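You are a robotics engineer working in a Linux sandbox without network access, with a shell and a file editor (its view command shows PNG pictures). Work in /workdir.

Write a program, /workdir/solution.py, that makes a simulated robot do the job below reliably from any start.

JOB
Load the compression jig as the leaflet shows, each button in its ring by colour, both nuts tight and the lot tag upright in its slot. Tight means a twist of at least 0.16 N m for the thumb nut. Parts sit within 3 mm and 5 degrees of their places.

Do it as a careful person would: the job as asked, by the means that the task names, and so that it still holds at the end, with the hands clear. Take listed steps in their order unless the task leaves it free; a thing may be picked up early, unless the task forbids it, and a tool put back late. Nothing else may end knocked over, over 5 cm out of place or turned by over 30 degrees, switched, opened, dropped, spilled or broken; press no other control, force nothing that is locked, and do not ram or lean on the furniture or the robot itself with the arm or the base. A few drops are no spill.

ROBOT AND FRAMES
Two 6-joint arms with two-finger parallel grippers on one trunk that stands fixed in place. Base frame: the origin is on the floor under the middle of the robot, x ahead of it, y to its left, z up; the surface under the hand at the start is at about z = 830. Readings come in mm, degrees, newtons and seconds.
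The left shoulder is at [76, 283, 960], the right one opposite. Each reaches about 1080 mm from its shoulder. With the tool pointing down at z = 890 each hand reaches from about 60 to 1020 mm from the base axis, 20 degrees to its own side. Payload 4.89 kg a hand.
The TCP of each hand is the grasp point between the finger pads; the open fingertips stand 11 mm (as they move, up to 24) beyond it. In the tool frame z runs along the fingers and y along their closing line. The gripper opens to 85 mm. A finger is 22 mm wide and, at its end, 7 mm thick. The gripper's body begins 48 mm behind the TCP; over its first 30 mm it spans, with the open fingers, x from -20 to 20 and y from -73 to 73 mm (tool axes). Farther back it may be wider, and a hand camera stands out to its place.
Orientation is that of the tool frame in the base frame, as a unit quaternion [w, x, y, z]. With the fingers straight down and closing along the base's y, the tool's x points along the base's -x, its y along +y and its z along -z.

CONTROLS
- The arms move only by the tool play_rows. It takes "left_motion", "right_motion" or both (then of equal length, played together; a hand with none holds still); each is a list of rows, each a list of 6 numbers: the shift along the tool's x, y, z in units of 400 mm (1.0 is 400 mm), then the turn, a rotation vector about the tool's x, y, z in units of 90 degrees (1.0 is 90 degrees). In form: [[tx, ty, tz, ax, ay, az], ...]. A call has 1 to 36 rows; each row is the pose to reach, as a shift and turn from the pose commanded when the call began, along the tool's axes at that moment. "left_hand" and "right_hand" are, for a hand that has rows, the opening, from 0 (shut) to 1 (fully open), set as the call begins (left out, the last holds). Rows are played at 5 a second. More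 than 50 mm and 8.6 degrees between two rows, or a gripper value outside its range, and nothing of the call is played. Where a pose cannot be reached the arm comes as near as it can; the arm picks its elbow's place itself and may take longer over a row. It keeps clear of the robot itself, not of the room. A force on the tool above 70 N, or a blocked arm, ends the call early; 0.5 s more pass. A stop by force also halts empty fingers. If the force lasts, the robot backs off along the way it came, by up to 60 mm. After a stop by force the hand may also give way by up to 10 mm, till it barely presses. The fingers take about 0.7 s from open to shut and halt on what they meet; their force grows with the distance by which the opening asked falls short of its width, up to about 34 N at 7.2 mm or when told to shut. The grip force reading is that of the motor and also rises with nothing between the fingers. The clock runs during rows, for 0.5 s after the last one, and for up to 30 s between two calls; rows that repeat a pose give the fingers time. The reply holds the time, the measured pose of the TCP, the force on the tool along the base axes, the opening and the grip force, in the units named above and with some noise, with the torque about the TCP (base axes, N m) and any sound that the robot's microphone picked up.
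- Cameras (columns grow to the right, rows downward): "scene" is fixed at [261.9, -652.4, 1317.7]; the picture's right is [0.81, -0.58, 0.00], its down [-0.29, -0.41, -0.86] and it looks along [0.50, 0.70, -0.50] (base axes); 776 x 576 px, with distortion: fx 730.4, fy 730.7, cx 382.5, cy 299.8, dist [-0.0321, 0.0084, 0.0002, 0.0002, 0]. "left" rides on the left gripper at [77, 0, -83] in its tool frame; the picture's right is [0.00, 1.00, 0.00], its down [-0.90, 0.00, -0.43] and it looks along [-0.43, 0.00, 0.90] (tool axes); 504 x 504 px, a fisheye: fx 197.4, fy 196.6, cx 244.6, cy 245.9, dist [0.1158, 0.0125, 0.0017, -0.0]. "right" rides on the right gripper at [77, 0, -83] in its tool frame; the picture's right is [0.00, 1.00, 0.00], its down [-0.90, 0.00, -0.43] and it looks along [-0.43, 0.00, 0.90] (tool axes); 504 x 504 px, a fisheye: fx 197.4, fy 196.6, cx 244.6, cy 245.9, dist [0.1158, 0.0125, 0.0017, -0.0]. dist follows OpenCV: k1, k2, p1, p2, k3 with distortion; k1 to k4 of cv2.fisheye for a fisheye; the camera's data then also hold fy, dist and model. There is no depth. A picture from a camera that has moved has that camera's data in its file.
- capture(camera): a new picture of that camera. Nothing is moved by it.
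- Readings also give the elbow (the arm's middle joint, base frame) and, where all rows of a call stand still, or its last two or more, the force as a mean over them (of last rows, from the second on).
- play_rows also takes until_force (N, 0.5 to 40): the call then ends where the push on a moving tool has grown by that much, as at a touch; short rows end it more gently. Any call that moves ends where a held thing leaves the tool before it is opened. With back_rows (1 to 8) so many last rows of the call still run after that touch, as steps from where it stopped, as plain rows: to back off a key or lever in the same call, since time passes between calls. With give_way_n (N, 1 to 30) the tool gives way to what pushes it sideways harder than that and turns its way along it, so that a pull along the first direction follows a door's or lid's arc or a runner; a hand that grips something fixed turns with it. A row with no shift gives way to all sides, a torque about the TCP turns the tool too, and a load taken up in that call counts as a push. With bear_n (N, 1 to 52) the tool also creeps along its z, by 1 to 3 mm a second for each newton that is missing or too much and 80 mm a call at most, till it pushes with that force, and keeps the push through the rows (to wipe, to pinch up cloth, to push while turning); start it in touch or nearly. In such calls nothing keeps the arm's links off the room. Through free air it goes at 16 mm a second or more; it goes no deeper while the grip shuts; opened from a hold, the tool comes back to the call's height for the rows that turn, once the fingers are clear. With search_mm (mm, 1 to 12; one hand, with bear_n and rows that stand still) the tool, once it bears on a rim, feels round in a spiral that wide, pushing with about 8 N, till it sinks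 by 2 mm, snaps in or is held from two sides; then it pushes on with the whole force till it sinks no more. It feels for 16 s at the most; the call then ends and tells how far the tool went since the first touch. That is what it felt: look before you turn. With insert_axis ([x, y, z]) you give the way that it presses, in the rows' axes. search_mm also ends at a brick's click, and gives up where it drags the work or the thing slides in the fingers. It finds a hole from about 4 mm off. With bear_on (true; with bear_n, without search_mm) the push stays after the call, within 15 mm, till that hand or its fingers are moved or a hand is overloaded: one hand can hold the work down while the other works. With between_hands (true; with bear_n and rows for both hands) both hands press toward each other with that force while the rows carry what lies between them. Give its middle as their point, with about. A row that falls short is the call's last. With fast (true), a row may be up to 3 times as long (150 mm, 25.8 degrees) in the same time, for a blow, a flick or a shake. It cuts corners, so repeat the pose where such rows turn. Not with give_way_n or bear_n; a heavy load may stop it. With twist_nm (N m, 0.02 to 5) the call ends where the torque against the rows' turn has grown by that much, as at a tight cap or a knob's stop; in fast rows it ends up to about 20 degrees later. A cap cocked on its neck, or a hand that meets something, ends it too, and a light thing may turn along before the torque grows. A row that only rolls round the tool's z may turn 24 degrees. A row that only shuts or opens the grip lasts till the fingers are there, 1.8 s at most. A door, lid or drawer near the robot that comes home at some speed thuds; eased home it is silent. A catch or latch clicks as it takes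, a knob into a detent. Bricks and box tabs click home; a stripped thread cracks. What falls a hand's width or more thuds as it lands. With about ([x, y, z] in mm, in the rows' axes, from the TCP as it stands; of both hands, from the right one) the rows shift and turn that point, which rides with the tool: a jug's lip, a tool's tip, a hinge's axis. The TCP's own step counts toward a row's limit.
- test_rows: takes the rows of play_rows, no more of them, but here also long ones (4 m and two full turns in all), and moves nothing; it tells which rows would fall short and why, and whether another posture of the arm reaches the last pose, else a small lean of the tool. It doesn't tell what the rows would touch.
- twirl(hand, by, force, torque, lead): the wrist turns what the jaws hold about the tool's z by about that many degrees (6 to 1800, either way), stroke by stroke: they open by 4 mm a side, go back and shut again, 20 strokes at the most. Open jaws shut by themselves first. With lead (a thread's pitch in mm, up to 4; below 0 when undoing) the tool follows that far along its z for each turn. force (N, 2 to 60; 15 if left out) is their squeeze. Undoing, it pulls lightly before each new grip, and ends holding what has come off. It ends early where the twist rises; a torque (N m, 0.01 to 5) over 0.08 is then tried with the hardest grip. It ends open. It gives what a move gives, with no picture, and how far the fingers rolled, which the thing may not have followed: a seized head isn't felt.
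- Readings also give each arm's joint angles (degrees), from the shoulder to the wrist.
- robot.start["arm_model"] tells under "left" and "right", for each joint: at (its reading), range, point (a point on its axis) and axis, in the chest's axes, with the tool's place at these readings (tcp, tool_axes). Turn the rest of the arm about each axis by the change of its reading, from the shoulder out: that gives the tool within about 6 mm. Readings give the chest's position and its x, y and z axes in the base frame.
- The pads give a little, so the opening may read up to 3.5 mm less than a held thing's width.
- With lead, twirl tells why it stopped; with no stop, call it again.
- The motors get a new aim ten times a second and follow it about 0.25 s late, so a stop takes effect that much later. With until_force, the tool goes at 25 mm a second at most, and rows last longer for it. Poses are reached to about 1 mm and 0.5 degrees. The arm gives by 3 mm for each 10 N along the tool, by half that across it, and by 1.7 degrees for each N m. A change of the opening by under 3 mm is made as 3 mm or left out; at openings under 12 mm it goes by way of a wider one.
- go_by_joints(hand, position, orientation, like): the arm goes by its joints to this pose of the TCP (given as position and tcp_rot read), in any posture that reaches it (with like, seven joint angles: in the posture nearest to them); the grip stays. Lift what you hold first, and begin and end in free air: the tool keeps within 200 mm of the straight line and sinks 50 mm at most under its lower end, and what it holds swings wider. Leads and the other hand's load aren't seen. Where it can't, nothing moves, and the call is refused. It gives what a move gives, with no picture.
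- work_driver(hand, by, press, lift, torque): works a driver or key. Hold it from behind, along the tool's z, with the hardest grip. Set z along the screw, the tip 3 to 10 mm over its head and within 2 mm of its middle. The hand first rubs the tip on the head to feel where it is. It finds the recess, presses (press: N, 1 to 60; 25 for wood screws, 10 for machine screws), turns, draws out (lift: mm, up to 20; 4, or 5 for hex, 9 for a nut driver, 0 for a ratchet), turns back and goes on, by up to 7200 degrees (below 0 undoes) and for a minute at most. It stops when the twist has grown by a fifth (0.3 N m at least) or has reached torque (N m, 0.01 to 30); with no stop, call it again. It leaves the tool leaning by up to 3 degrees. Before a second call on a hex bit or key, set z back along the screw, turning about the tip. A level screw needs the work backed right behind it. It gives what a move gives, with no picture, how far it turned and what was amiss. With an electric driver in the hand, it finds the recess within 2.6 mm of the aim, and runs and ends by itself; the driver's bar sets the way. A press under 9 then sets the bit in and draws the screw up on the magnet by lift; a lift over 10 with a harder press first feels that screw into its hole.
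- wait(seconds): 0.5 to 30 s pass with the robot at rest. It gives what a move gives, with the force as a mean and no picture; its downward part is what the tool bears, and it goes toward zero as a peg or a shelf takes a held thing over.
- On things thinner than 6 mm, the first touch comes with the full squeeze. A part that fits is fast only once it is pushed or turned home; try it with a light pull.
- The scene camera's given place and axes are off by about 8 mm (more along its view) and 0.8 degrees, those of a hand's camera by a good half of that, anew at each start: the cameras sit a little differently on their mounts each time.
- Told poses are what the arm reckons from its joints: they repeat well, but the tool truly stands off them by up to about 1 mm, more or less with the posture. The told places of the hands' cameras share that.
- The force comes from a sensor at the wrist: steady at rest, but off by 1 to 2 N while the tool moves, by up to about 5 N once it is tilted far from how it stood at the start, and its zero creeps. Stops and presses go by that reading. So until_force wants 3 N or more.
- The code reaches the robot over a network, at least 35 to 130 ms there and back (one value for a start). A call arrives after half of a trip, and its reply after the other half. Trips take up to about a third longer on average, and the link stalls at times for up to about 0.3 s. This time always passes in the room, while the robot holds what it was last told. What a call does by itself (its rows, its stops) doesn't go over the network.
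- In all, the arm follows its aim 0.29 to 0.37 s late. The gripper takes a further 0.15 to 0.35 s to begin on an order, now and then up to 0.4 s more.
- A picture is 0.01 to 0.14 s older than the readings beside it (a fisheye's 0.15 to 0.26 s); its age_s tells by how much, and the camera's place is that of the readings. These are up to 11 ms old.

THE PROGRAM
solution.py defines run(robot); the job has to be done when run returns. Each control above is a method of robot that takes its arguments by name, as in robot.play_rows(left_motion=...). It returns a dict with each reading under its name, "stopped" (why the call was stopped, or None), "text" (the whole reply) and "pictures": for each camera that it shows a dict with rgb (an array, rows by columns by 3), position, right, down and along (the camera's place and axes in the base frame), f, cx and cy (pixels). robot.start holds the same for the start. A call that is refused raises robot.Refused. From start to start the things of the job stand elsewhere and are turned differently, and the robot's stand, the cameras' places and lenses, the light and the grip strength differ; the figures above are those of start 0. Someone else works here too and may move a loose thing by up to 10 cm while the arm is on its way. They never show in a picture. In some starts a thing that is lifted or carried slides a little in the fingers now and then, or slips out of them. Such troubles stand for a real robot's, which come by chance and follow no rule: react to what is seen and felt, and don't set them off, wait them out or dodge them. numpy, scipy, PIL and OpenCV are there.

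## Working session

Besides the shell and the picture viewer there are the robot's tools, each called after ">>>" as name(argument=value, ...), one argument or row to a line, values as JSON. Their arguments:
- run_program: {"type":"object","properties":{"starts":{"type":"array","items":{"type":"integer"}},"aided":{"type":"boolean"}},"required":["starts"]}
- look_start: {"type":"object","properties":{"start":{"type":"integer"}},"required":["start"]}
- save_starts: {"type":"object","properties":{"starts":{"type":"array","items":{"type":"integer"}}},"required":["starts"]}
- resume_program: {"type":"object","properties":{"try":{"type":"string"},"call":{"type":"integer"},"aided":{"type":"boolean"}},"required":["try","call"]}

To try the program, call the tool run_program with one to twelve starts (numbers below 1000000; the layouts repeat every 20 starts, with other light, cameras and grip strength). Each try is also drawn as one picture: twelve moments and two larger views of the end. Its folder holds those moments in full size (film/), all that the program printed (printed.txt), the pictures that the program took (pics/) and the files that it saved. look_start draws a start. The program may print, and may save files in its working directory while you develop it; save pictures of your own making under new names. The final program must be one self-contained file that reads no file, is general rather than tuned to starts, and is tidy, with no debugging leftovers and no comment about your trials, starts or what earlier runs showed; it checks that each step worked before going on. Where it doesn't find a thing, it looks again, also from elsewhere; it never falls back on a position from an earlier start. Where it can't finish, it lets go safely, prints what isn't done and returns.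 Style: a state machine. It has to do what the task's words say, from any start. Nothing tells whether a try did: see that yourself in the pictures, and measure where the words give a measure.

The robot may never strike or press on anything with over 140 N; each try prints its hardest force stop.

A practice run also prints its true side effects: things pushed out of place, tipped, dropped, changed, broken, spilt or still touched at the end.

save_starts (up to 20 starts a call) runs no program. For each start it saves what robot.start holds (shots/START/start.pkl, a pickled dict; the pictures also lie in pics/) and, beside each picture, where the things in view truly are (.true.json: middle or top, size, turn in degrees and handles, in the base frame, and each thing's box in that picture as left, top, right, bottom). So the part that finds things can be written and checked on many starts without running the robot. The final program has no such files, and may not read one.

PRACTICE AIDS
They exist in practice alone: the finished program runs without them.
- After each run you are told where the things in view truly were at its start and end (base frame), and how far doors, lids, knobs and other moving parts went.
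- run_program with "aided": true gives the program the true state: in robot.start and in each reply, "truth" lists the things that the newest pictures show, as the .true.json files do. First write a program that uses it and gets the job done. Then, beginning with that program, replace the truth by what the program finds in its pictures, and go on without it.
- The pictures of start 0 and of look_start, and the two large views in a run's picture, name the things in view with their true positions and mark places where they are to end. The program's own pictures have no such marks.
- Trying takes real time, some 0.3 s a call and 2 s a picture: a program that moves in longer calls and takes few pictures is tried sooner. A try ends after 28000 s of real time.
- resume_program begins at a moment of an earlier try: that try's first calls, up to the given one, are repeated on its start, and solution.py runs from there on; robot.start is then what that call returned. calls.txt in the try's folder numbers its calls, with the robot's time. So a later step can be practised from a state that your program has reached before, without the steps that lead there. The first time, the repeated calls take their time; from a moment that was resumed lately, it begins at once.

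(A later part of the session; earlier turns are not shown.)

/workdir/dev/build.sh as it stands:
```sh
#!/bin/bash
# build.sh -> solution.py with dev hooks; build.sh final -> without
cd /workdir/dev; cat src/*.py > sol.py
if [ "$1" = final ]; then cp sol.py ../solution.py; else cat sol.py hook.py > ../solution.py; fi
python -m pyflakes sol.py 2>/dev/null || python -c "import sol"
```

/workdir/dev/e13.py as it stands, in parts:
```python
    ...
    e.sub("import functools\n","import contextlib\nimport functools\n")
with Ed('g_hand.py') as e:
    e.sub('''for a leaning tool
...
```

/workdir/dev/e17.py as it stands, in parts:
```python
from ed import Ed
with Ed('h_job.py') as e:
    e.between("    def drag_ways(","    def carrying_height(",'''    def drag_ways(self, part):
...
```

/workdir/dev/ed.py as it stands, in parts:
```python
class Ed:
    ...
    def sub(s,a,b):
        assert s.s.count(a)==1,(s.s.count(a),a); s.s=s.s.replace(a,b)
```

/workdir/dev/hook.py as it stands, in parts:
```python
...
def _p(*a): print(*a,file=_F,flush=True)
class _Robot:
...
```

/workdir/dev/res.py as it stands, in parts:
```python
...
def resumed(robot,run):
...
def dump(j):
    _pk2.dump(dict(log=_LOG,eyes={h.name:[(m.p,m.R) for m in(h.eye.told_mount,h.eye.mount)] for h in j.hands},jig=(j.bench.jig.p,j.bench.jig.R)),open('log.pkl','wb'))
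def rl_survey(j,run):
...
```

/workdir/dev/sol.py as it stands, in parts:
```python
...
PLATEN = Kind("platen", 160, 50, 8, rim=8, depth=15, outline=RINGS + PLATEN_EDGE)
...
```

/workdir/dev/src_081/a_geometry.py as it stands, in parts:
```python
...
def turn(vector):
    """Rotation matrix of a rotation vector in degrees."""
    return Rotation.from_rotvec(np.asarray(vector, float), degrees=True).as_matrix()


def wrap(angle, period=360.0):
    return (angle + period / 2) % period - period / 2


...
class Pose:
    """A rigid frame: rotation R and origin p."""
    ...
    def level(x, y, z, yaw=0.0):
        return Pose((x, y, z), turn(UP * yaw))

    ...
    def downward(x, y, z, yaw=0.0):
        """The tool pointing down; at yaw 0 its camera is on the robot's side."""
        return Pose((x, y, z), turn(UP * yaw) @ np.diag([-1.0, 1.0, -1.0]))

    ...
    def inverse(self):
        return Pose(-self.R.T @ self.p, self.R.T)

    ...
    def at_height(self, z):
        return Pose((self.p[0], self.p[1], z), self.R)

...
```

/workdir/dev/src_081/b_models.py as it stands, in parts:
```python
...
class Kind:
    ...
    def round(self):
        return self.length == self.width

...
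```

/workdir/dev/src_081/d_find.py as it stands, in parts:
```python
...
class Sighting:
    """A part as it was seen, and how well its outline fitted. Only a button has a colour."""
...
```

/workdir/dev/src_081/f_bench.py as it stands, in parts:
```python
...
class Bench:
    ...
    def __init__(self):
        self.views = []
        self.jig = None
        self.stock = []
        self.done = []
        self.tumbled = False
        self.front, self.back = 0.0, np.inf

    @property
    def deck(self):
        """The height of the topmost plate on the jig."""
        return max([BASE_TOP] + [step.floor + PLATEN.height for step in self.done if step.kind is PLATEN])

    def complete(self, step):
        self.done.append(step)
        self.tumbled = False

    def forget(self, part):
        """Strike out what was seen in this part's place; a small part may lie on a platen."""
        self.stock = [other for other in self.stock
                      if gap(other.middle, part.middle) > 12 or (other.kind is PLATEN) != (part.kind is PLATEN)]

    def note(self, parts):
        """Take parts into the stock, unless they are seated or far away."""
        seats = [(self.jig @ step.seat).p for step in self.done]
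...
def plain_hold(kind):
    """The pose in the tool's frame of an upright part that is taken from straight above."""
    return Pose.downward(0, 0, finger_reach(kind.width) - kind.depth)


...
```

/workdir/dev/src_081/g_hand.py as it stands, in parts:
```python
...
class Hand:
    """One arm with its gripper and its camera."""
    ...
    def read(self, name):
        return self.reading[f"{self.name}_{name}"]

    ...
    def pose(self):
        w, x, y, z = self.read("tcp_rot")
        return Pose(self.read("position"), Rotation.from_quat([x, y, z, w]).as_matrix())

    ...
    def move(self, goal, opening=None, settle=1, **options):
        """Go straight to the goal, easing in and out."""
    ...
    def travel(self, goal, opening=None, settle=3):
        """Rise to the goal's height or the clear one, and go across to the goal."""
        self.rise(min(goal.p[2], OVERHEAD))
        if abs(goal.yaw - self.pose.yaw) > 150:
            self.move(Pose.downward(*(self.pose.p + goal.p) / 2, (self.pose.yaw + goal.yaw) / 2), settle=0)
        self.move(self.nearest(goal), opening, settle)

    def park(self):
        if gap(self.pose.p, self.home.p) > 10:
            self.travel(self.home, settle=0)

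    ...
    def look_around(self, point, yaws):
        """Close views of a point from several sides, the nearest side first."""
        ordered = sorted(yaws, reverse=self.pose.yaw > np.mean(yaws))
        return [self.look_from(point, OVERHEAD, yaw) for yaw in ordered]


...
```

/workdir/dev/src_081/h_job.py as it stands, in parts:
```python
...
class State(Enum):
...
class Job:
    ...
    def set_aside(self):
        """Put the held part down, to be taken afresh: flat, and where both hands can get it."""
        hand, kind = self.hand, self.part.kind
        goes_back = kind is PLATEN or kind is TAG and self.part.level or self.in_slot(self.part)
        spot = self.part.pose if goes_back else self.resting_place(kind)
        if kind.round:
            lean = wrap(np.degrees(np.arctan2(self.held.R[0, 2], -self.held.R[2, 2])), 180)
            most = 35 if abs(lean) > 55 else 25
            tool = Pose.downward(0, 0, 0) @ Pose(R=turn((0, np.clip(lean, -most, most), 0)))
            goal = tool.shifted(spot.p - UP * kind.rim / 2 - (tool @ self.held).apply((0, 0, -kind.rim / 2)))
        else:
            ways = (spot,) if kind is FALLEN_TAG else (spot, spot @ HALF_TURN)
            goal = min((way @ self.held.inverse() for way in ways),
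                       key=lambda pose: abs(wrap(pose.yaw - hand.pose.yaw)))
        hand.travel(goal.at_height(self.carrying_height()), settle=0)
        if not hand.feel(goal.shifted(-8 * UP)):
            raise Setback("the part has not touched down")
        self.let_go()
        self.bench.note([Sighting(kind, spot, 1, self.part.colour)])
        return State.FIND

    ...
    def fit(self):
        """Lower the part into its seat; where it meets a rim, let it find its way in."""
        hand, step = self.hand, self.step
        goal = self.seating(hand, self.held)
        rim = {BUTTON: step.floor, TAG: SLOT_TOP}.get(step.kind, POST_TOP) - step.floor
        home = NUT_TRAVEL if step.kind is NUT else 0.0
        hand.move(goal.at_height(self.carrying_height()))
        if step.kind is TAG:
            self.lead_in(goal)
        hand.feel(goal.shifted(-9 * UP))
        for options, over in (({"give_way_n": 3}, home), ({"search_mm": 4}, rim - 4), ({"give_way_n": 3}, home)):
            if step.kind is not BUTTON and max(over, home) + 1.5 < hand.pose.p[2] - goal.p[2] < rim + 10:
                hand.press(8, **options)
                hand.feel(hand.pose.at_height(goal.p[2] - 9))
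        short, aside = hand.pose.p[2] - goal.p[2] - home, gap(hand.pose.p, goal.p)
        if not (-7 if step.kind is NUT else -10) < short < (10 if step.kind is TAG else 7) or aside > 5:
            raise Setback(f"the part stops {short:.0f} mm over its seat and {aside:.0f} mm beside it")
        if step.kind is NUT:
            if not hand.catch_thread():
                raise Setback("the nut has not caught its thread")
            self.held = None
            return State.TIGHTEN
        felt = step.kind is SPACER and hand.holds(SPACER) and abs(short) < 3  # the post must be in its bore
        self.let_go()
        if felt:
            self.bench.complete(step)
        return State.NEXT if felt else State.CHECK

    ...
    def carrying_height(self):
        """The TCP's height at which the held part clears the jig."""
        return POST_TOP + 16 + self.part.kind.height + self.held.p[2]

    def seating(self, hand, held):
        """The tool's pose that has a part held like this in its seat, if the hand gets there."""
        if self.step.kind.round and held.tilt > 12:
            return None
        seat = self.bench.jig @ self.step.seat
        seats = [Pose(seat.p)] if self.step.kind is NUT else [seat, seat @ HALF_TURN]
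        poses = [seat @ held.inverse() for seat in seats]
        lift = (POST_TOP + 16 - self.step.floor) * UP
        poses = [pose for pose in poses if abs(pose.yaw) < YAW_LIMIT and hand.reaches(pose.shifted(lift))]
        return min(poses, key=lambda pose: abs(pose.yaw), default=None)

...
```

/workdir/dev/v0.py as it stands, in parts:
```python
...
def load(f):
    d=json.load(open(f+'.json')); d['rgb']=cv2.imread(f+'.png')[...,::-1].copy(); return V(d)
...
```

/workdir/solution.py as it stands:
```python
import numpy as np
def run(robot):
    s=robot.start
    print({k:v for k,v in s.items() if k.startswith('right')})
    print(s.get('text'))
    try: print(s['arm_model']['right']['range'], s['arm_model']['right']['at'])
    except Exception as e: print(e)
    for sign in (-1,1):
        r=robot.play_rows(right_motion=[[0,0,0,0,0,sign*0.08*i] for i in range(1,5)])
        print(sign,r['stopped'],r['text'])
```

```bash
cd /workdir/dev && python - <<'EOF'
from ed import Ed
with Ed('g_hand.py') as e:
    e.sub('''    @property
    def opening(self):
''','''    @property
    def yaw(self):
        """The tool's yaw, counted on past a half turn as far as the wrist is wound."""
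        shoulder, *_, wrist = self.read("joint angles")
        return shoulder - wrist + wrap(self.pose.yaw - shoulder + wrist)

    @property
    def opening(self):
''')
    e.sub('''        """Rise to the goal's height or the clear one, and go across to the goal."""
''','''        """Rise to the goal's height or the clear one, and go across; the wrist never turns through its stop."""
''')
    e.sub('''        if abs(goal.yaw - self.pose.yaw) > 150:
            self.move(Pose.downward(*(self.pose.p + goal.p) / 2, (self.pose.yaw + goal.yaw) / 2), settle=0)
''','''        if abs(goal.yaw - self.yaw) > 150:
            self.move(Pose.downward(*(self.pose.p + goal.p) / 2, (self.yaw + goal.yaw) / 2), settle=0)
''')
    e.sub('reverse=self.pose.yaw > np.mean(yaws)','reverse=self.yaw > np.mean(yaws)')
with Ed('h_job.py') as e:
    e.sub('''        hand.move(goal.at_height(self.carrying_height()))
''','''        hand.travel(goal.at_height(self.carrying_height()), settle=1)
''')
    e.sub('''            goal = min((way @ self.held.inverse() for way in ways),
                       key=lambda pose: abs(wrap(pose.yaw - hand.pose.yaw)))
''','''            goal = min((way @ self.held.inverse() for way in ways),
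                       key=lambda pose: (abs(pose.yaw) > YAW_LIMIT + 10, abs(pose.yaw - hand.yaw)))
''')
    e.sub('''        """The tool's pose that has a part held like this in its seat, if the hand gets there."""
''','''        """The tool's pose that has a part held like this in its seat, if the hand gets there.

        Of two ways round it is the less turned one; where they are much alike, the one nearer to the hand's.
        """
''')
    e.sub('key=lambda pose: abs(pose.yaw), default=None)','key=lambda pose: abs(pose.yaw - hand.yaw / 10), default=None)')
EOF
grep -n "\.move(\|\.feel(\|\.play(" src/h_job.py; sed -n 120,200p src/f_bench.py; cat mkres.py; cat exp8.py
```

```text
135:        if hand.feel(tool):
136:            hand.play([hand.pose.shifted(far * heading(way)) for far in range(0, 31, 2)],
149:        hand.feel(grasp, settle=2)
186:        if not hand.feel(goal.shifted(-8 * UP)):
203:        giver.move(offer, settle=3)
205:        taker.move(take @ back, settle=3)
206:        taker.feel(take.shifted(giver.pose.apply(top) - meeting), settle=2)
213:            hand.move(hand.pose @ back, settle=0)
215:            hand.move(Pose.downward(*hand.pose.p, yaw), settle=0)
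245:        hand.feel(goal.shifted(-9 * UP))
249:                hand.feel(hand.pose.at_height(goal.p[2] - 9))
272:            hand.move(Pose.downward(*post[:2], hand.pose.p[2]))
280:        self.hand.feel(grasp)
291:            hand.move(Pose.downward(*post[:2], hand.pose.p[2]))
537:        hand.move(tool(-4 * end, 30, 10 * end), settle=0)
539:        slid = hand.pose.p[2] - dipped.p[2] + 2 if hand.feel(dipped) else 0.0
541:        hand.play([tool(along * end, 8, angle * end, slid) for along, angle in path])
547:            if hand.move(hand.pose.at_height(height), until_force=10):
    return tool @ Pose(R=turn((0, lean, 0))) @ Pose((0, 0, -finger_reach(kind.width)))


def plain_hold(kind):
    """The pose in the tool's frame of an upright part that is taken from straight above."""
    return Pose.downward(0, 0, finger_reach(kind.width) - kind.depth)


def grasp_opening(kind):
    return kind.width + 14


def both_ways(yaw):
    """The yaws along this line that the wrist can take with the camera not at the back."""
    yaw = wrap(yaw, 180)
    return [way for way in (yaw, yaw - np.copysign(180, yaw)) if abs(way) < YAW_LIMIT]


def grasp_cost(part, grasp, views, bench):
    """How much seems to be in the way of the fingers, and how far off the part's diameter they close."""
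    inner, outer = part.kind.width / 2 + 5, grasp_opening(part.kind) / 2 + 11
    pad = level_grid((0, (inner + outer) / 2), FINGER_WIDTH / 2 + 1, (outer - inner) / 2, 0, 2)
    under_tool = Pose.level(*grasp.p[:2], part.middle[2] - 2, grasp.yaw)
    cost = np.mean(clutter(views, under_tool.apply(np.vstack([pad, -pad]))) ** 2)
    for x, y, _ in under_tool.local(bench.tall_things()):
        cost += abs(x) < 22 and 8 < abs(y) < 75
    corners = under_tool.apply([(x, y, 0) for x in (-12, 12) for y in (3 - outer, outer - 3)])
    cost += max(max(bench.floors_at(corner)) for corner in corners) > max(part.middle[2], TRAY)
    askew = abs(grasp.R[:, 1] @ part.pose.R[:, 2])
    return cost + 0.4 * askew + 0.01 * abs(grasp.yaw) / 90 + 0.004 * gap(grasp.p, part.middle)


def grasps(part, views, bench):
    """The ways to take a part, the best first; a leaning tool reaches farther."""
    kind = part.kind
    if kind is FALLEN_TAG:
        poses = [grasp_pose(part, yaw, aside) for aside in (0, 7, -7, 14, -14) for yaw in both_ways(part.pose.yaw)]
        return poses if part.pose.tilt < 5 else sorted(poses, key=lambda pose: grasp_cost(part, pose, views, bench))
    if not kind.round:
        return [grasp_pose(part, yaw, lean=lean) for lean in LEANS[kind] for yaw in both_ways(part.pose.yaw)]
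    if part.level:
        ways = list(itertools.product(range(-90, 91, 10), (0,) if kind is NUT else (0, -3, 3)))
    else:
        x, y, _ = part.pose.R[:, 2]
        offsets = (itertools.product(range(-90, 90, 15), (0, 4, -4, 8, -8)) if part.on_edge
                   else ((0, 0), (15, 0), (-15, 0), (0, 4), (0, -4)))
        ways = [(yaw, aside) for swing, aside in offsets for yaw in both_ways(np.degrees(np.arctan2(y, x)) + swing)]
    if part.level or part.on_edge:
        ways.sort(key=lambda way: grasp_cost(part, grasp_pose(part, *way), views, bench))
    leans = (2 * (90 - FACE_TO_FACE),) if part.upturned else (0, -14, -25)
    return [grasp_pose(part, *way, lean) for lean in leans for way in ways]


def alike(grasp, other, apart, angle):
    return gap(grasp.p, other.p) < apart and abs(wrap(grasp.yaw - other.yaw, 180)) < angle


def open_side(views, part, ways):
    """The one of these directions in which the bench beside a part looks clearest."""
    size = np.array([part.kind.length, part.kind.width]) / 2
    around = level_grid((0, 0), *size + 36, 0, 3)
    outside = (abs(around[..., :2]) - size).max(2)
    points = Pose.level(*part.middle, part.pose.yaw).apply(around)
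    rough = clutter(views, points) * (outside > 4) / (outside + 10).clip(10)
    toward = unit(points - part.middle)
    return min(ways, key=lambda way: np.average(rough, weights=(toward @ heading(way)).clip(0) ** 2))


def in_tool(tool, part, level=False):
    """A part's pose in the tool's frame; a round part takes the tool's yaw."""
    R = part.pose.R
    if part.kind.round:
        axis = UP if level else R[:, 2]
        along = unit(np.cross(tool.R[:, 1], axis))
        R = np.c_[along, np.cross(axis, along), axis]
    return tool.inverse() @ Pose(part.pose.p, R)


def locate_held(view, kind, expected):
    """A held part that may have slid down or turned between the pads; expected is in the tool's frame.

"""mkres.py RUN: writes log.pkl (eyes, jig, survey views) for a run of the final build, so that res.py can resume it"""
from x1 import *
d='/workdir/runs/'+sys.argv[1]; r=calibrated(d); n=groups(r)[0]
i=[i for i in groups(r)][-1]; r.jig=face_slot([r.view(k) for k in range(i,i+5)],r.jig)
log=[dict(hand=r.hands[i],pic=r.pics[i],p=r.tools[i].p,opening=85,state='survey' if i<n else '') for i in range(len(r.files))]
pickle.dump(dict(log=log,eyes={h:[(m.p,m.R) for m in(e.told_mount,e.mount)] for h,e in r.eyes.items()},jig=(r.jig.p,r.jig.R)),open(d+'/log.pkl','wb'))
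print(r.jig.p,r.jig.yaw)
def run(robot):
    R=_Robot(robot); j=resumed(R,RUN); _S['job']=j
    r=rl_survey(j,RUN)
    j.bench.done=[s for i,s in enumerate(j.steps) if i not in TODO]
    j.lost_at=LOST and np.array(LOST)
    j.visits[None,State.SURVEY]=0
    j.survey=lambda: State.NEXT
    try: j.run()
    finally: _p('END cpu %.0f'%_tm.process_time()); dump(j)
```

```bash
cd /workdir/dev && python - <<'EOF'
from ed import Ed
s=open('src/h_job.py').read()
a="hand.move(Pose.downward(*post[:2], hand.pose.p[2]))"
assert s.count(a)==2
open('src/h_job.py','w').write(s.replace(a,"hand.travel(Pose.downward(*post[:2], hand.pose.p[2]), settle=1)"))
EOF
./build.sh final; python mkres.py 081_start154
cat > exp30.py <<'EOF'
def run(robot):
    R=_Robot(robot); j=resumed(R,RUN); _S['job']=j
    rl_survey(j,RUN)
    j.bench.done=[s for i,s in enumerate(j.steps) if i not in TODO]
    j.step=j.steps[TODO[0]]; j.hand=j.hands[1]
    j.part=Sighting(PLATEN,Pose.level(761,-239,854,-89),1); j.held=plain_hold(PLATEN)
    print(j.step,'yaw',j.hand.yaw,j.hands[0].yaw)
    j.survey=lambda: State.CARRY
    try: j.run()
    finally: _p('END cpu %.0f'%_tm.process_time()); dump(j)
EOF
./mk.sh 081_start154 "[5]" None exp30.py
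```

```text
[780.7    1.08 848.  ] -89.97314149641181
```

>>> resume_program(
  try="081_start154",
  call=171,
  aided=true,
)

```text
start 154: the program ran to its end; ended at 424 s after 13 calls; force stops 0; side effects: none; picture: runs/083_start154/film.png
truly, at the start (base frame, mm): compression jig middle [780.0, 0.0, 865.0], turned -90.0 degrees; steel spacer middle [871.0, 18.0, 835.0], turned -82.0 degrees; steel spacer middle [548.0, 79.0, 835.0], turned -80.0 degrees; test button middle [914.0, 242.0, 836.0], turned -167.0 degrees; test button middle [792.0, 228.0, 844.0], turned -89.0 degrees; test button middle [698.0, 391.0, 836.0], turned 9.0 degrees; platen middle [761.0, -239.0, 850.0], turned -89.0 degrees; steel spacer middle [592.0, 104.0, 835.0], turned -45.0 degrees; steel spacer middle [864.0, -51.0, 835.0], turned 102.0 degrees; test button middle [771.0, 123.0, 844.0], turned -79.0 degrees; test button middle [860.0, 201.0, 844.0], turned 23.0 degrees; test button middle [925.0, 346.0, 836.0], turned 25.0 degrees; platen middle [849.0, -237.0, 850.0], turned -89.0 degrees; lot tag middle [859.0, -362.0, 859.0], turned 1.0 degrees; thumb nut middle [595.0, -139.0, 838.0], turned -3.0 degrees; thumb nut middle [711.0, -365.0, 846.0], turned -111.0 degrees
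truly, at the end (base frame, mm): compression jig middle [780.0, 0.0, 865.0], turned -90.0 degrees; steel spacer middle [871.0, 18.0, 835.0], turned -82.0 degrees; steel spacer middle [548.0, 79.0, 835.0], turned -80.0 degrees; test button middle [781.0, 37.0, 854.0], turned 73.0 degrees; test button middle [780.0, 1.0, 854.0], turned 151.0 degrees; test button middle [780.0, -35.0, 854.0], turned -40.0 degrees; platen middle [780.0, 0.0, 864.0], turned 90.0 degrees; steel spacer middle [780.0, -66.0, 853.0], turned -174.0 degrees; test button middle [771.0, 123.0, 844.0], turned -79.0 degrees; test button middle [860.0, 201.0, 844.0], turned 23.0 degrees; test button middle [925.0, 346.0, 836.0], turned 25.0 degrees; platen middle [849.0, -237.0, 850.0], turned -89.0 degrees; lot tag middle [859.0, -362.0, 859.0], turned 1.0 degrees; thumb nut middle [595.0, -139.0, 838.0], turned -3.0 degrees; thumb nut middle [711.0, -365.0, 846.0], turned -111.0 degrees
platen at +0 mm, 12 mm over the base yaw 197.0219779682821 -0.11459140623778907
```

```bash
cd /workdir && dev/build.sh final; awk 'length>118{print FILENAME": "FNR": "length}' solution.py; md5sum solution.py; cp -r dev/src dev/src_084
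```

```text
cd47bf43e05846b264a1101c3e68c2ed  solution.py
```

>>> run_program(
  starts=[158,159,160,161,162,174],
)

```text
start 158: the program ran to its end; ended at 1148 s after 367 calls; force stops 0; side effects: none; picture: runs/084_start158/film.png
truly, at the start (base frame, mm): compression jig middle [670.0, -4.0, 865.0], turned 116.0 degrees; steel spacer middle [564.0, 392.0, 843.0], turned 82.0 degrees; steel spacer middle [772.0, 340.0, 835.0], turned 8.0 degrees; test button middle [681.0, 294.0, 844.0], turned -85.0 degrees; test button middle [625.0, 303.0, 844.0], turned 172.0 degrees; test button middle [619.0, 354.0, 844.0], turned -85.0 degrees; platen middle [604.0, -230.0, 850.0], turned -90.0 degrees; steel spacer middle [599.0, 240.0, 843.0], turned 109.0 degrees; steel spacer middle [520.0, 76.0, 835.0], turned 115.0 degrees; test button middle [605.0, 183.0, 844.0], turned 31.0 degrees; test button middle [731.0, 200.0, 841.0], turned 32.0 degrees; test button middle [760.0, 253.0, 836.0], turned -175.0 degrees; platen middle [692.0, -230.0, 850.0], turned -90.0 degrees; lot tag middle [700.0, -355.0, 859.0], turned 0.0 degrees; thumb nut middle [480.0, -424.0, 838.0], turned -41.0 degrees; thumb nut middle [625.0, -451.0, 838.0], turned -124.0 degrees
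truly, at the end (base frame, mm): compression jig middle [670.0, -4.0, 865.0], turned 116.0 degrees; steel spacer middle [699.0, -64.0, 873.0], turned -2.0 degrees; platen middle [670.0, -4.0, 864.0], turned -64.0 degrees; steel spacer middle [641.0, 55.0, 853.0], turned 44.0 degrees; steel spacer middle [641.0, 55.0, 873.0], turned 54.0 degrees; test button middle [687.0, -37.0, 875.0], turned -33.0 degrees; test button middle [671.0, -4.0, 875.0], turned -14.0 degrees; test button middle [654.0, 28.0, 875.0], turned 120.0 degrees; platen middle [669.0, -4.0, 885.0], turned -64.0 degrees; lot tag middle [738.0, -40.0, 869.0], turned -64.0 degrees; thumb nut middle [641.0, 55.0, 898.0], turned -71.0 degrees; thumb nut middle [699.0, -63.0, 898.0], turned -144.0 degrees; parts board middle [617.0, 289.0, 834.0], turned -85.0 degrees; parts board middle [640.0, -255.0, 840.0], turned -90.0 degrees

start 159: the program ran to its end; ended at 1354 s after 468 calls; force stops 0; side effects: none; picture: runs/084_start159/film.png
truly, at the start (base frame, mm): compression jig middle [664.0, 84.0, 865.0], turned 141.0 degrees; steel spacer middle [661.0, 515.0, 835.0], turned -117.0 degrees; steel spacer middle [814.0, 446.0, 835.0], turned -163.0 degrees; test button middle [767.0, 396.0, 836.0], turned -179.0 degrees; test button middle [588.0, 359.0, 844.0], turned 17.0 degrees; test button middle [648.0, 405.0, 844.0], turned -90.0 degrees; platen middle [604.0, -130.0, 850.0], turned -90.0 degrees; steel spacer middle [598.0, 482.0, 835.0], turned -23.0 degrees; steel spacer middle [501.0, 371.0, 835.0], turned -22.0 degrees; test button middle [671.0, 311.0, 844.0], turned 168.0 degrees; test button middle [741.0, 239.0, 842.0], turned 79.0 degrees;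 test button middle [729.0, 456.0, 842.0], turned 171.0 degrees; platen middle [692.0, -130.0, 850.0], turned -90.0 degrees; lot tag middle [700.0, -255.0, 859.0], turned 0.0 degrees; thumb nut middle [547.0, -183.0, 846.0], turned -90.0 degrees; thumb nut middle [591.0, -330.0, 838.0], turned -120.0 degrees
truly, at the end (base frame, mm): compression jig middle [664.0, 84.0, 865.0], turned 141.0 degrees; steel spacer middle [613.0, 125.0, 873.0], turned -121.0 degrees; steel spacer middle [715.0, 43.0, 853.0], turned 158.0 degrees; test button middle [692.0, 62.0, 854.0], turned 122.0 degrees; test button middle [664.0, 84.0, 854.0], turned 9.0 degrees; test button middle [636.0, 107.0, 854.0], turned -140.0 degrees; platen middle [664.0, 84.0, 864.0], turned -39.0 degrees; steel spacer middle [715.0, 42.0, 873.0], turned -84.0 degrees; test button middle [691.0, 60.0, 875.0], turned 119.0 degrees; test button middle [664.0, 84.0, 875.0], turned 40.0 degrees; test button middle [636.0, 107.0, 875.0], turned -130.0 degrees; platen middle [664.0, 85.0, 885.0], turned -39.0 degrees; lot tag middle [741.0, 81.0, 869.0], turned -39.0 degrees; thumb nut middle [613.0, 126.0, 898.0], turned -137.0 degrees; thumb nut middle [715.0, 42.0, 898.0], turned -137.0 degrees; parts board middle [640.0, 340.0, 834.0], turned -90.0 degrees
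spacer at +66 mm, 0 mm over the base: stopped in row 3 (left hand): the held thing left the tool; the commanded pose is now the measured one
spacer at +66 mm, 0 mm over the base: the part is not between the fingers
spacer at +66 mm, 0 mm over the base: the part is not between the fingers

start 160: the program ran to its end; ended at 1270 s after 424 calls; force stops 0; side effects: none; picture: runs/084_start160/film.png
truly, at the start (base frame, mm): compression jig middle [764.0, 113.0, 865.0], turned 171.0 degrees; steel spacer middle [878.0, 507.0, 835.0], turned 15.0 degrees; steel spacer middle [579.0, 216.0, 835.0], turned 25.0 degrees; test button middle [792.0, 414.0, 844.0], turned -121.0 degrees; test button middle [718.0, 396.0, 844.0], turned -78.0 degrees; test button middle [618.0, 437.0, 844.0], turned -105.0 degrees; platen middle [703.0, -87.0, 850.0], turned -92.0 degrees; steel spacer middle [626.0, 126.0, 835.0], turned -8.0 degrees; steel spacer middle [637.0, 181.0, 835.0], turned 152.0 degrees; test button middle [712.0, 276.0, 842.0], turned -163.0 degrees; test button middle [849.0, 331.0, 836.0], turned 19.0 degrees; test button middle [760.0, 471.0, 844.0], turned -78.0 degrees; platen middle [791.0, -89.0, 850.0], turned -92.0 degrees; lot tag middle [795.0, -215.0, 859.0], turned -2.0 degrees; thumb nut middle [541.0, -285.0, 838.0], turned -32.0 degrees; thumb nut middle [677.0, -308.0, 838.0], turned -74.0 degrees
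truly, at the end (base frame, mm): compression jig middle [764.0, 113.0, 865.0], turned 171.0 degrees; steel spacer middle [699.0, 123.0, 873.0], turned 76.0 degrees; steel spacer middle [698.0, 123.0, 853.0], turned -45.0 degrees; test button middle [800.0, 108.0, 854.0], turned -71.0 degrees; test button middle [764.0, 112.0, 854.0], turned -58.0 degrees; test button middle [729.0, 119.0, 854.0], turned -34.0 degrees; platen middle [764.0, 113.0, 864.0], turned 170.0 degrees; steel spacer middle [829.0, 102.0, 873.0], turned -68.0 degrees; test button middle [800.0, 107.0, 875.0], turned -129.0 degrees; test button middle [764.0, 113.0, 875.0], turned -11.0 degrees; test button middle [728.0, 119.0, 875.0], turned -108.0 degrees; platen middle [764.0, 113.0, 885.0], turned 171.0 degrees; lot tag middle [832.0, 149.0, 869.0], turned -9.0 degrees; thumb nut middle [829.0, 102.0, 898.0], turned -2.0 degrees; thumb nut middle [699.0, 124.0, 898.0], turned -74.0 degrees; parts board middle [711.0, 394.0, 834.0], turned -78.0 degrees
red button at -36 mm, 20 mm over the base: something is in the way of the fingers
lot tag at -62 mm, 0 mm over the base: it does not sit right
lot tag at -62 mm, 0 mm over the base: something is in the way of the fingers

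start 161: the program ran to its end; ended at 1270 s after 412 calls; force stops 0; side effects: none; picture: runs/084_start161/film.png
truly, at the start (base frame, mm): compression jig middle [710.0, -13.0, 865.0], turned 102.0 degrees; steel spacer middle [539.0, 214.0, 835.0], turned 75.0 degrees; steel spacer middle [540.0, 22.0, 835.0], turned -112.0 degrees; test button middle [810.0, 141.0, 836.0], turned -85.0 degrees; test button middle [698.0, 240.0, 844.0], turned -90.0 degrees; test button middle [632.0, 363.0, 840.0], turned 84.0 degrees; platen middle [654.0, -230.0, 850.0], turned -90.0 degrees; steel spacer middle [583.0, 29.0, 835.0], turned -162.0 degrees; steel spacer middle [793.0, 409.0, 835.0], turned -2.0 degrees; test button middle [657.0, 126.0, 843.0], turned -142.0 degrees; test button middle [742.0, 135.0, 844.0], turned 103.0 degrees; test button middle [687.0, 361.0, 841.0], turned 131.0 degrees; platen middle [742.0, -230.0, 850.0], turned -90.0 degrees; lot tag middle [750.0, -355.0, 859.0], turned 0.0 degrees; thumb nut middle [456.0, -252.0, 838.0], turned -14.0 degrees; thumb nut middle [692.0, -428.0, 838.0], turned -162.0 degrees
truly, at the end (base frame, mm): compression jig middle [710.0, -13.0, 865.0], turned 102.0 degrees; steel spacer middle [696.0, 52.0, 873.0], turned -24.0 degrees; platen middle [711.0, -13.0, 864.0], turned -78.0 degrees; steel spacer middle [697.0, 52.0, 853.0], turned 81.0 degrees; steel spacer middle [724.0, -77.0, 873.0], turned -61.0 degrees; test button middle [717.0, -47.0, 875.0], turned 56.0 degrees; test button middle [710.0, -12.0, 875.0], turned 5.0 degrees; test button middle [703.0, 22.0, 875.0], turned 107.0 degrees; platen middle [710.0, -13.0, 885.0], turned -79.0 degrees; lot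 tag middle [767.0, -64.0, 869.0], turned -78.0 degrees; thumb nut middle [723.0, -78.0, 898.0], turned -64.0 degrees; thumb nut middle [697.0, 52.0, 898.0], turned 167.0 degrees; parts board middle [690.0, -255.0, 840.0], turned -90.0 degrees; parts board middle [690.0, 240.0, 834.0], turned -90.0 degrees
green button at +36 mm, 20 mm over the base: something is in the way of the fingers

start 162: the program ran to its end; ended at 1220 s after 387 calls; force stops 0; side effects: none; picture: runs/084_start162/film.png
truly, at the start (base frame, mm): compression jig middle [828.0, 187.0, 865.0], turned 171.0 degrees; steel spacer middle [592.0, 283.0, 835.0], turned 141.0 degrees; steel spacer middle [699.0, 469.0, 843.0], turned 144.0 degrees; test button middle [937.0, 433.0, 836.0], turned -107.0 degrees; test button middle [779.0, 408.0, 844.0], turned 61.0 degrees; test button middle [635.0, 486.0, 836.0], turned -96.0 degrees; platen middle [773.0, -62.0, 850.0], turned -97.0 degrees; steel spacer middle [606.0, 107.0, 835.0], turned -97.0 degrees; steel spacer middle [631.0, 47.0, 835.0], turned 75.0 degrees; test button middle [798.0, 325.0, 844.0], turned -90.0 degrees; test button middle [867.0, 352.0, 844.0], turned 5.0 degrees; test button middle [857.0, 574.0, 836.0], turned 105.0 degrees; platen middle [861.0, -72.0, 850.0], turned -97.0 degrees; lot tag middle [854.0, -197.0, 859.0], turned -7.0 degrees; thumb nut middle [722.0, -253.0, 838.0], turned -95.0 degrees; thumb nut middle [815.0, -303.0, 838.0], turned -174.0 degrees
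truly, at the end (base frame, mm): compression jig middle [828.0, 187.0, 865.0], turned 171.0 degrees; steel spacer middle [894.0, 177.0, 873.0], turned 93.0 degrees; steel spacer middle [763.0, 197.0, 853.0], turned 56.0 degrees; test button middle [864.0, 182.0, 854.0], turned -146.0 degrees; test button middle [829.0, 187.0, 854.0], turned 12.0 degrees; test button middle [793.0, 192.0, 854.0], turned -145.0 degrees; platen middle [828.0, 187.0, 885.0], turned 171.0 degrees; steel spacer middle [763.0, 197.0, 873.0], turned -166.0 degrees; steel spacer middle [893.0, 177.0, 853.0], turned 6.0 degrees; test button middle [864.0, 182.0, 875.0], turned -99.0 degrees; test button middle [828.0, 187.0, 875.0], turned -3.0 degrees; test button middle [792.0, 192.0, 875.0], turned 96.0 degrees; platen middle [829.0, 187.0, 864.0], turned -9.0 degrees; lot tag middle [896.0, 224.0, 869.0], turned -9.0 degrees; thumb nut middle [893.0, 177.0, 898.0], turned -36.0 degrees; thumb nut middle [763.0, 197.0, 898.0], turned -142.0 degrees

start 174: the program ran to its end; ended at 554 s after 263 calls; force stops 0; side effects: sj blue is still touched; picture: runs/084_start174/film.png
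truly, at the start (base frame, mm): compression jig middle [780.0, 0.0, 865.0], turned -90.0 degrees; steel spacer middle [871.0, 18.0, 835.0], turned -82.0 degrees; steel spacer middle [548.0, 79.0, 835.0], turned -80.0 degrees; test button middle [914.0, 242.0, 836.0], turned -167.0 degrees; test button middle [792.0, 228.0, 844.0], turned -89.0 degrees; test button middle [698.0, 391.0, 836.0], turned 9.0 degrees; platen middle [761.0, -239.0, 850.0], turned -89.0 degrees; steel spacer middle [592.0, 104.0, 835.0], turned -45.0 degrees; steel spacer middle [864.0, -51.0, 835.0], turned 102.0 degrees; test button middle [771.0, 123.0, 844.0], turned -79.0 degrees; test button middle [860.0, 201.0, 844.0], turned 23.0 degrees; test button middle [925.0, 346.0, 836.0], turned 25.0 degrees; platen middle [849.0, -237.0, 850.0], turned -89.0 degrees; lot tag middle [859.0, -362.0, 859.0], turned 1.0 degrees; thumb nut middle [595.0, -139.0, 838.0], turned -3.0 degrees; thumb nut middle [711.0, -365.0, 846.0], turned -111.0 degrees
truly, at the end (base frame, mm): compression jig middle [780.0, 0.0, 865.0], turned -90.0 degrees; steel spacer middle [779.0, 66.0, 853.0], turned -172.0 degrees; steel spacer middle [548.0, 79.0, 835.0], turned -80.0 degrees; test button middle [779.0, 35.0, 854.0], turned 103.0 degrees; test button middle [780.0, 1.0, 854.0], turned -70.0 degrees; test button middle [727.0, -91.0, 948.0], turned -158.0 degrees; platen middle [761.0, -239.0, 850.0], turned -89.0 degrees; steel spacer middle [592.0, 104.0, 835.0], turned -45.0 degrees; steel spacer middle [780.0, -66.0, 853.0], turned -178.0 degrees; test button middle [771.0, 123.0, 844.0], turned -79.0 degrees; test button middle [860.0, 201.0, 844.0], turned 23.0 degrees; test button middle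 [925.0, 346.0, 836.0], turned 25.0 degrees; platen middle [849.0, -237.0, 850.0], turned -89.0 degrees; lot tag middle [859.0, -362.0, 859.0], turned 1.0 degrees; thumb nut middle [595.0, -139.0, 838.0], turned -3.0 degrees; thumb nut middle [711.0, -365.0, 846.0], turned -111.0 degrees
white button at +0 mm, 0 mm over the base: the part stops 69 mm over its seat and 6 mm beside it
white button at +0 mm, 0 mm over the base: the part stops 68 mm over its seat and 12 mm beside it
blue button at +36 mm, 0 mm over the base: the part stops 67 mm over its seat and 2 mm beside it
blue button at +36 mm, 0 mm over the base: the part stops 69 mm over its seat and 6 mm beside it
blue button at +36 mm, 0 mm over the base: the part has not touched down
blue button at +36 mm, 0 mm over the base: the part stops 67 mm over its seat and 17 mm beside it
blue button at +36 mm, 0 mm over the base: the part has not touched down
blue button at +36 mm, 0 mm over the base: the part stops 68 mm over its seat and 27 mm beside it
blue button at +36 mm, 0 mm over the base: the part has not touched down
blue button at +36 mm, 0 mm over the base: the part stops 66 mm over its seat and 38 mm beside it
blue button at +36 mm, 0 mm over the base: the part has not touched down
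blue button at +36 mm, 0 mm over the base: the part stops 67 mm over its seat and 47 mm beside it
blue button at +36 mm, 0 mm over the base: the part has not touched down
blue button at +36 mm, 0 mm over the base: the part stops 67 mm over its seat and 57 mm beside it
blue button at +36 mm, 0 mm over the base: the part has not touched down
blue button at +36 mm, 0 mm over the base: the part stops 68 mm over its seat and 65 mm beside it
blue button at +36 mm, 0 mm over the base: the part has not touched down
blue button at +36 mm, 0 mm over the base: giving up at RECOVER
While clearing away: the part has not touched down
Not done: blue button at +36 mm, 0 mm over the base
Not done: platen at +0 mm, 12 mm over the base
Not done: spacer at -66 mm, 20 mm over the base
Not done: spacer at +66 mm, 20 mm over the base
Not done: red button at -36 mm, 20 mm over the base
Not done: yellow button at +0 mm, 20 mm over the base
Not done: green button at +36 mm, 20 mm over the base
Not done: platen at +0 mm, 33 mm over the base
Not done: thumb nut at -66 mm, 41 mm over the base
Not done: thumb nut at +66 mm, 41 mm over the base
Not done: lot tag at -62 mm, 0 mm over the base
```

```bash
cd /workdir; cat > dev/poses.py <<'EOF'
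import json,glob,numpy as np,os,sys
np.set_printoptions(suppress=True)
for f in sorted(glob.glob('/workdir/runs/%s/pics/*.json'%sys.argv[1]),key=lambda f:int(os.path.basename(f).split('_')[0]))[-int(sys.argv[2]):]:
    if 'scene' in f: continue
    c=json.load(open(f)); r,dn,al=(np.array(c[k]) for k in('right','down','along'))
    x=-0.9*dn-0.43*al; z=-0.43*dn+0.9*al; tcp=np.array(c['position'])-77*x+83*z
    print(os.path.basename(f),tcp.round(1),'z',z.round(2),'yaw',np.degrees(np.arctan2(-r[0],r[1])).round(1))
EOF
python dev/poses.py 084_start174 32; sed -n 120,200p runs/084_start174/calls.txt | tr '\n' ';'
```

```text
100_left.json [ 740.    39.9 1006.5] z [ 0. -0. -1.] yaw 30.2
102_left.json [739.4 -38.7 948. ] z [-0.  0. -1.] yaw -30.0
106_left.json [866.5  21.  967. ] z [ 0.07 -0.04 -0.99] yaw -50.1
108_left.json [868.   19.8 966.8] z [ 0.08 -0.04 -0.99] yaw 50.1
116_left.json [779.6  68.8 944. ] z [-0.01 -0.   -1.  ] yaw -89.7
125_right.json [863.8 -50.3 967. ] z [ 0.01  0.01 -1.  ] yaw -49.9
127_right.json [863.5 -50.5 967.3] z [ 0.01  0.01 -1.  ] yaw 49.6
135_right.json [780.7 -65.6 943.5] z [-0. -0. -1.] yaw 89.9
143_left.json [ 658.7  182.8 1007.5] z [ 0.  0. -1.] yaw 175.0
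146_left.json [912.7 241.5 968.5] z [-0.    0.01 -1.  ] yaw -50.5
153_left.json [779.7  36.8 943.1] z [-0.  0. -1.] yaw -89.8
160_left.json [780.3   0.2 966.6] z [-0. -0. -1.] yaw -39.9
162_left.json [780.5  -0.  966.7] z [-0. -0. -1.] yaw 39.8
164_left.json [792.1 228.3 967.8] z [-0.  0. -1.] yaw 50.2
167_left.json [792.  228.3 966.9] z [ 0. -0. -1.] yaw -50.3
173_left.json [781.8   0.6 943.9] z [-0. -0. -1.] yaw 90.4
180_left.json [783.9   7.1 942.7] z [-0.01 -0.02 -1.  ] yaw 155.2
192_right.json [643.1  -6.9 966.3] z [-0.01  0.   -1.  ] yaw -19.8
195_right.json [643.5  -7.6 967.4] z [ 0. -0. -1.] yaw 79.6
201_right.json [780.    1.6 943. ] z [-0.01 -0.01 -1.  ] yaw 90.2
208_right.json [780.6   0.5 967.3] z [-0. -0. -1.] yaw 39.9
210_right.json [780.3   1.2 967.3] z [-0.  0. -1.] yaw -40.0
213_left.json [698.  390.1 966.8] z [-0. -0. -1.] yaw 49.8
216_left.json [697.8 390.5 966.8] z [-0.  0. -1.] yaw -49.6
222_left.json [780.3 -35.9 942.9] z [ 0.  0. -1.] yaw -90.0
230_left.json [779.7 -40.1 944.1] z [ 0.    0.01 -1.  ] yaw 161.0
239_left.json [773.2 -48.4 942.8] z [ 0.01  0.03 -1.  ] yaw 160.0
250_left.json [765.6 -57.1 943.3] z [ 0.02  0.05 -1.  ] yaw 158.6
259_left.json [759.2 -66.1 942.1] z [ 0.03  0.08 -0.99] yaw 157.5
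270_left.json [752.2 -73.9 942.7] z [ 0.04  0.11 -0.99] yaw 156.5
280_left.json [746.2 -80.6 943. ] z [ 0.06  0.13 -0.99] yaw 155.0
290_left.json [740.4 -87.5 943.8] z [ 0.07  0.15 -0.98] yaw 154.0
120 298.4 s play_rows;121 299.9 s play_rows;122 304.7 s play_rows;123 304.9 s capture;124 306.1 s play_rows;125 310.0 s play_rows;126 311.9 s play_rows;127 313.5 s play_rows;128 316.9 s play_rows;129 317.1 s capture;130 321.6 s play_rows;131 321.7 s capture;132 324.9 s play_rows;133 325.1 s capture;134 330.3 s play_rows;135 330.5 s capture;136 334.3 s play_rows;137 339.7 s play_rows;138 341.7 s play_rows;139 343.2 s play_rows;140 347.6 s play_rows;141 347.8 s capture;142 351.1 s play_rows;143 352.5 s play_rows;144 354.0 s play_rows;145 355.4 s play_rows;146 356.9 s play_rows;147 357.1 s capture;148 358.6 s play_rows;149 360.0 s play_rows;150 361.4 s play_rows;151 363.1 s play_rows;152 369.7 s play_rows;153 374.3 s play_rows;154 376.2 s play_rows;155 377.8 s play_rows;156 381.9 s play_rows;157 386.5 s play_rows;158 386.7 s capture;159 391.9 s play_rows;160 392.1 s capture;161 394.3 s play_rows;162 400.2 s play_rows;163 402.3 s play_rows;164 403.7 s play_rows;165 406.4 s play_rows;166 406.6 s capture;167 407.9 s play_rows;168 411.7 s play_rows;169 413.8 s play_rows;170 415.4 s play_rows;171 418.9 s play_rows;172 419.0 s capture;173 423.5 s play_rows;174 423.6 s capture;175 428.4 s play_rows;176 431.9 s play_rows;177 432.0 s capture;178 437.3 s play_rows;179 437.4 s capture;180 439.3 s play_rows;181 445.0 s play_rows;182 447.0 s play_rows;183 448.7 s play_rows;184 453.1 s play_rows;185 453.3 s capture;186 457.6 s play_rows;187 459.6 s play_rows;188 460.8 s play_rows;189 462.3 s play_rows;190 463.3 s play_rows;191 464.6 s play_rows;192 464.8 s capture;193 466.1 s play_rows;194 467.3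 s play_rows;195 468.8 s play_rows;196 470.3 s play_rows;197 471.8 s play_rows;198 473.3 s play_rows;199 474.8 s play_rows;200 476.1 s play_rows;
```

View /workdir/runs/084_start174/film.png

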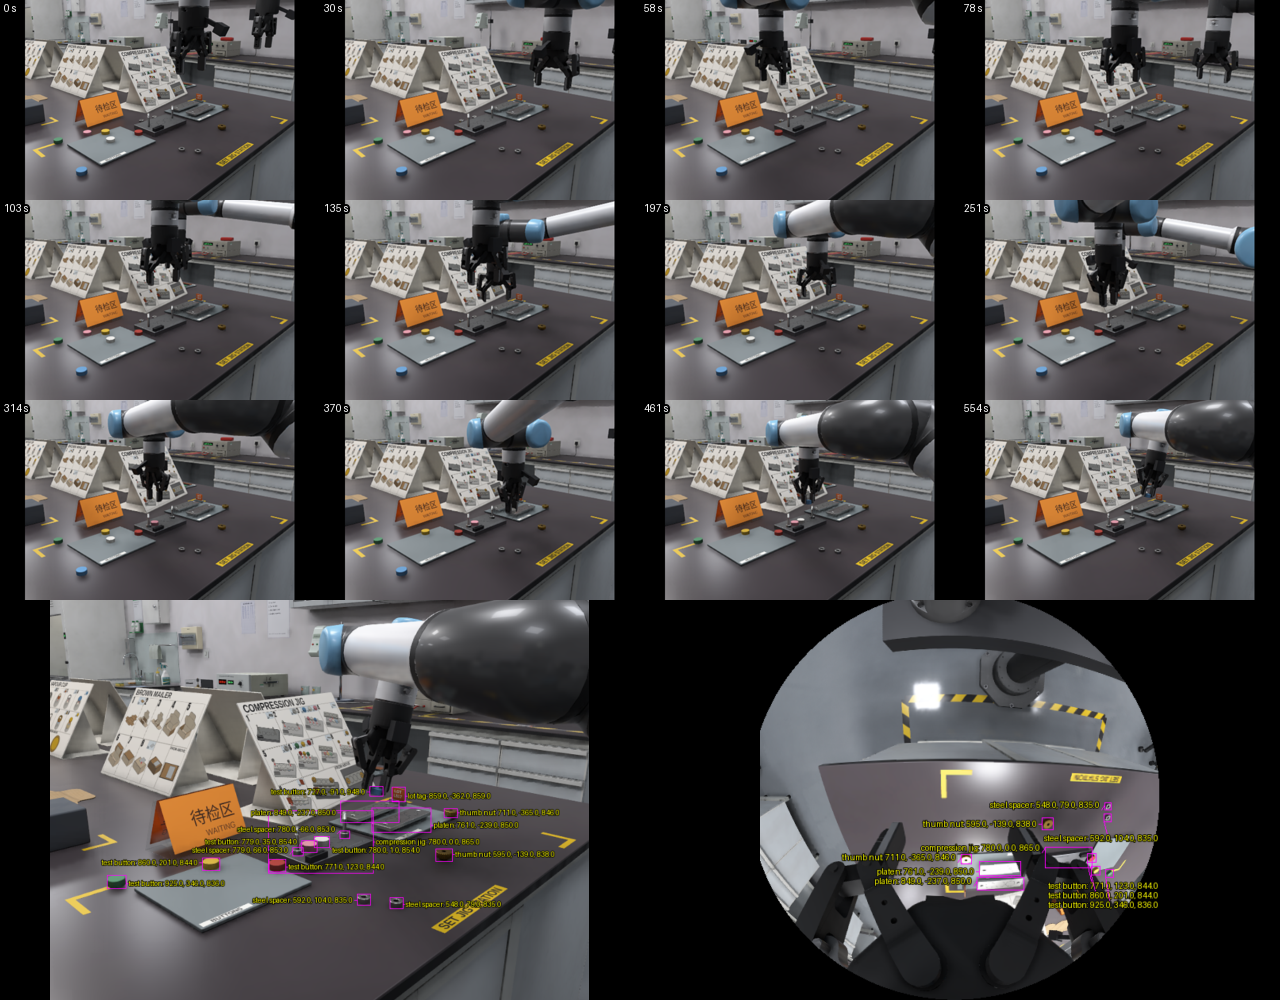

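```bash
cd /workdir/dev && python - <<'EOF'
from ed import Ed
with Ed('g_hand.py') as e:
    e.sub('''        return shoulder - wrist + wrap(self.pose.yaw - shoulder + wrist)
''','''        wound = self.side * (wrist - shoulder)
        return wound + wrap(self.pose.yaw - wound)
''')
EOF
./build.sh final; cat >> ../solution.py <<'EOF'


def run(robot):
    for name in ('left','right'):
        h=Hand(robot,name); out=[]
        for x,y,yaw,lean in ((500,300,0,0),(500,300,110,0),(700,0,-110,0),(700,0,90,0),(700,0,-90,0),(560,-200,112,0),(560,-200,-112,0),(700,100,90,25),(700,100,-90,-25),(700,100,0,40),(500,500,100,0),(500,500,-100,0)):
            goal=Pose.downward(x,y*h.side,1060,yaw)@Pose(R=turn((0,lean,0)))
            h.travel(goal,settle=1); j=h.read('joint angles')
            out.append('%d/%d: pose %.0f joints %.0f yaw %.0f'%(yaw,lean,h.pose.yaw,h.side*(j[-1]-j[0]),h.yaw))
        h.park(); print(name,'; '.join(out))
EOF
python - <<'EOF'
import pickle,numpy as np
for n in range(20):
    S=pickle.load(open('/workdir/shots/%d/start.pkl'%n,'rb')); m=S['arm_model']
    print(n,[(np.round(m[h]['axis'][0],2).tolist(),np.round(m[h]['axis'][-1],2).tolist(),S[h+'_joint angles'][0],S[h+'_joint angles'][-1]) for h in('left','right')])
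EOF
```

```text
0 [([0.0, 0.0, -1.0], [0.0, 0.0, 1.0], -6.6, -6.7), ([0.0, 0.0, 1.0], [0.0, 0.0, -1.0], 8.0, 8.0)]
1 [([0.0, 0.0, -1.0], [0.0, 0.0, 1.0], 9.7, 9.7), ([0.0, 0.0, 1.0], [-0.0, 0.0, -1.0], 4.0, 4.1)]
2 [([0.0, 0.0, -1.0], [-0.0, -0.0, 1.0], -7.8, -7.8), ([0.0, 0.0, 1.0], [0.0, -0.0, -1.0], 14.2, 14.4)]
3 [([0.0, 0.0, -1.0], [-0.0, 0.0, 1.0], 12.1, 12.1), ([0.0, 0.0, 1.0], [-0.0, -0.0, -1.0], 8.2, 8.2)]
4 [([0.0, 0.0, -1.0], [0.0, -0.0, 1.0], 10.7, 10.7), ([0.0, 0.0, 1.0], [0.0, -0.0, -1.0], 5.8, 5.6)]
5 [([0.0, 0.0, -1.0], [0.0, 0.0, 1.0], 11.9, 11.9), ([0.0, 0.0, 1.0], [-0.0, 0.0, -1.0], 1.8, 1.7)]
6 [([0.0, 0.0, -1.0], [-0.0, 0.0, 1.0], 0.3, 0.4), ([0.0, 0.0, 1.0], [-0.0, 0.0, -1.0], 5.1, 5.1)]
7 [([0.0, 0.0, -1.0], [-0.0, -0.0, 1.0], 11.5, 11.5), ([0.0, 0.0, 1.0], [-0.0, -0.0, -1.0], 1.3, 1.3)]
8 [([0.0, 0.0, -1.0], [0.0, -0.0, 1.0], 4.9, 4.9), ([0.0, 0.0, 1.0], [0.0, 0.0, -1.0], 14.1, 14.1)]
9 [([0.0, 0.0, -1.0], [-0.0, -0.0, 1.0], 1.1, 1.1), ([0.0, 0.0, 1.0], [0.0, -0.0, -1.0], 13.4, 13.4)]
10 [([0.0, 0.0, -1.0], [-0.0, 0.0, 1.0], 1.4, 1.3), ([0.0, 0.0, 1.0], [-0.0, -0.0, -1.0], 1.0, 1.0)]
11 [([0.0, 0.0, -1.0], [0.0, 0.0, 1.0], 11.7, 11.6), ([0.0, 0.0, 1.0], [0.0, 0.0, -1.0], 3.7, 3.8)]
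12 [([0.0, 0.0, -1.0], [0.0, 0.0, 1.0], 23.0, 23.0), ([0.0, 0.0, 1.0], [0.0, 0.0, -1.0], 2.1, 2.1)]
13 [([0.0, 0.0, -1.0], [0.0, 0.0, 1.0], 17.1, 17.1), ([0.0, 0.0, 1.0], [0.0, -0.0, -1.0], -13.8, -13.8)]
14 [([0.0, 0.0, -1.0], [-0.0, 0.0, 1.0], 16.5, 16.6), ([0.0, 0.0, 1.0], [-0.0, -0.0, -1.0], -2.4, -2.4)]
15 [([0.0, 0.0, -1.0], [0.0, -0.0, 1.0], 12.1, 12.1), ([0.0, 0.0, 1.0], [0.0, -0.0, -1.0], -15.2, -15.2)]
16 [([0.0, 0.0, -1.0], [0.0, -0.0, 1.0], 7.0, 7.0), ([0.0, 0.0, 1.0], [0.0, -0.0, -1.0], 7.4, 7.4)]
17 [([0.0, 0.0, -1.0], [0.0, 0.0, 1.0], 12.1, 12.1), ([0.0, 0.0, 1.0], [0.0, 0.0, -1.0], 6.5, 6.5)]
18 [([0.0, 0.0, -1.0], [-0.0, 0.0, 1.0], 11.7, 11.7), ([0.0, 0.0, 1.0], [0.0, 0.0, -1.0], -2.7, -2.7)]
19 [([0.0, 0.0, -1.0], [-0.0, -0.0, 1.0], 0.0, 0.0), ([0.0, 0.0, 1.0], [-0.0, -0.0, -1.0], 12.7, 12.8)]
```

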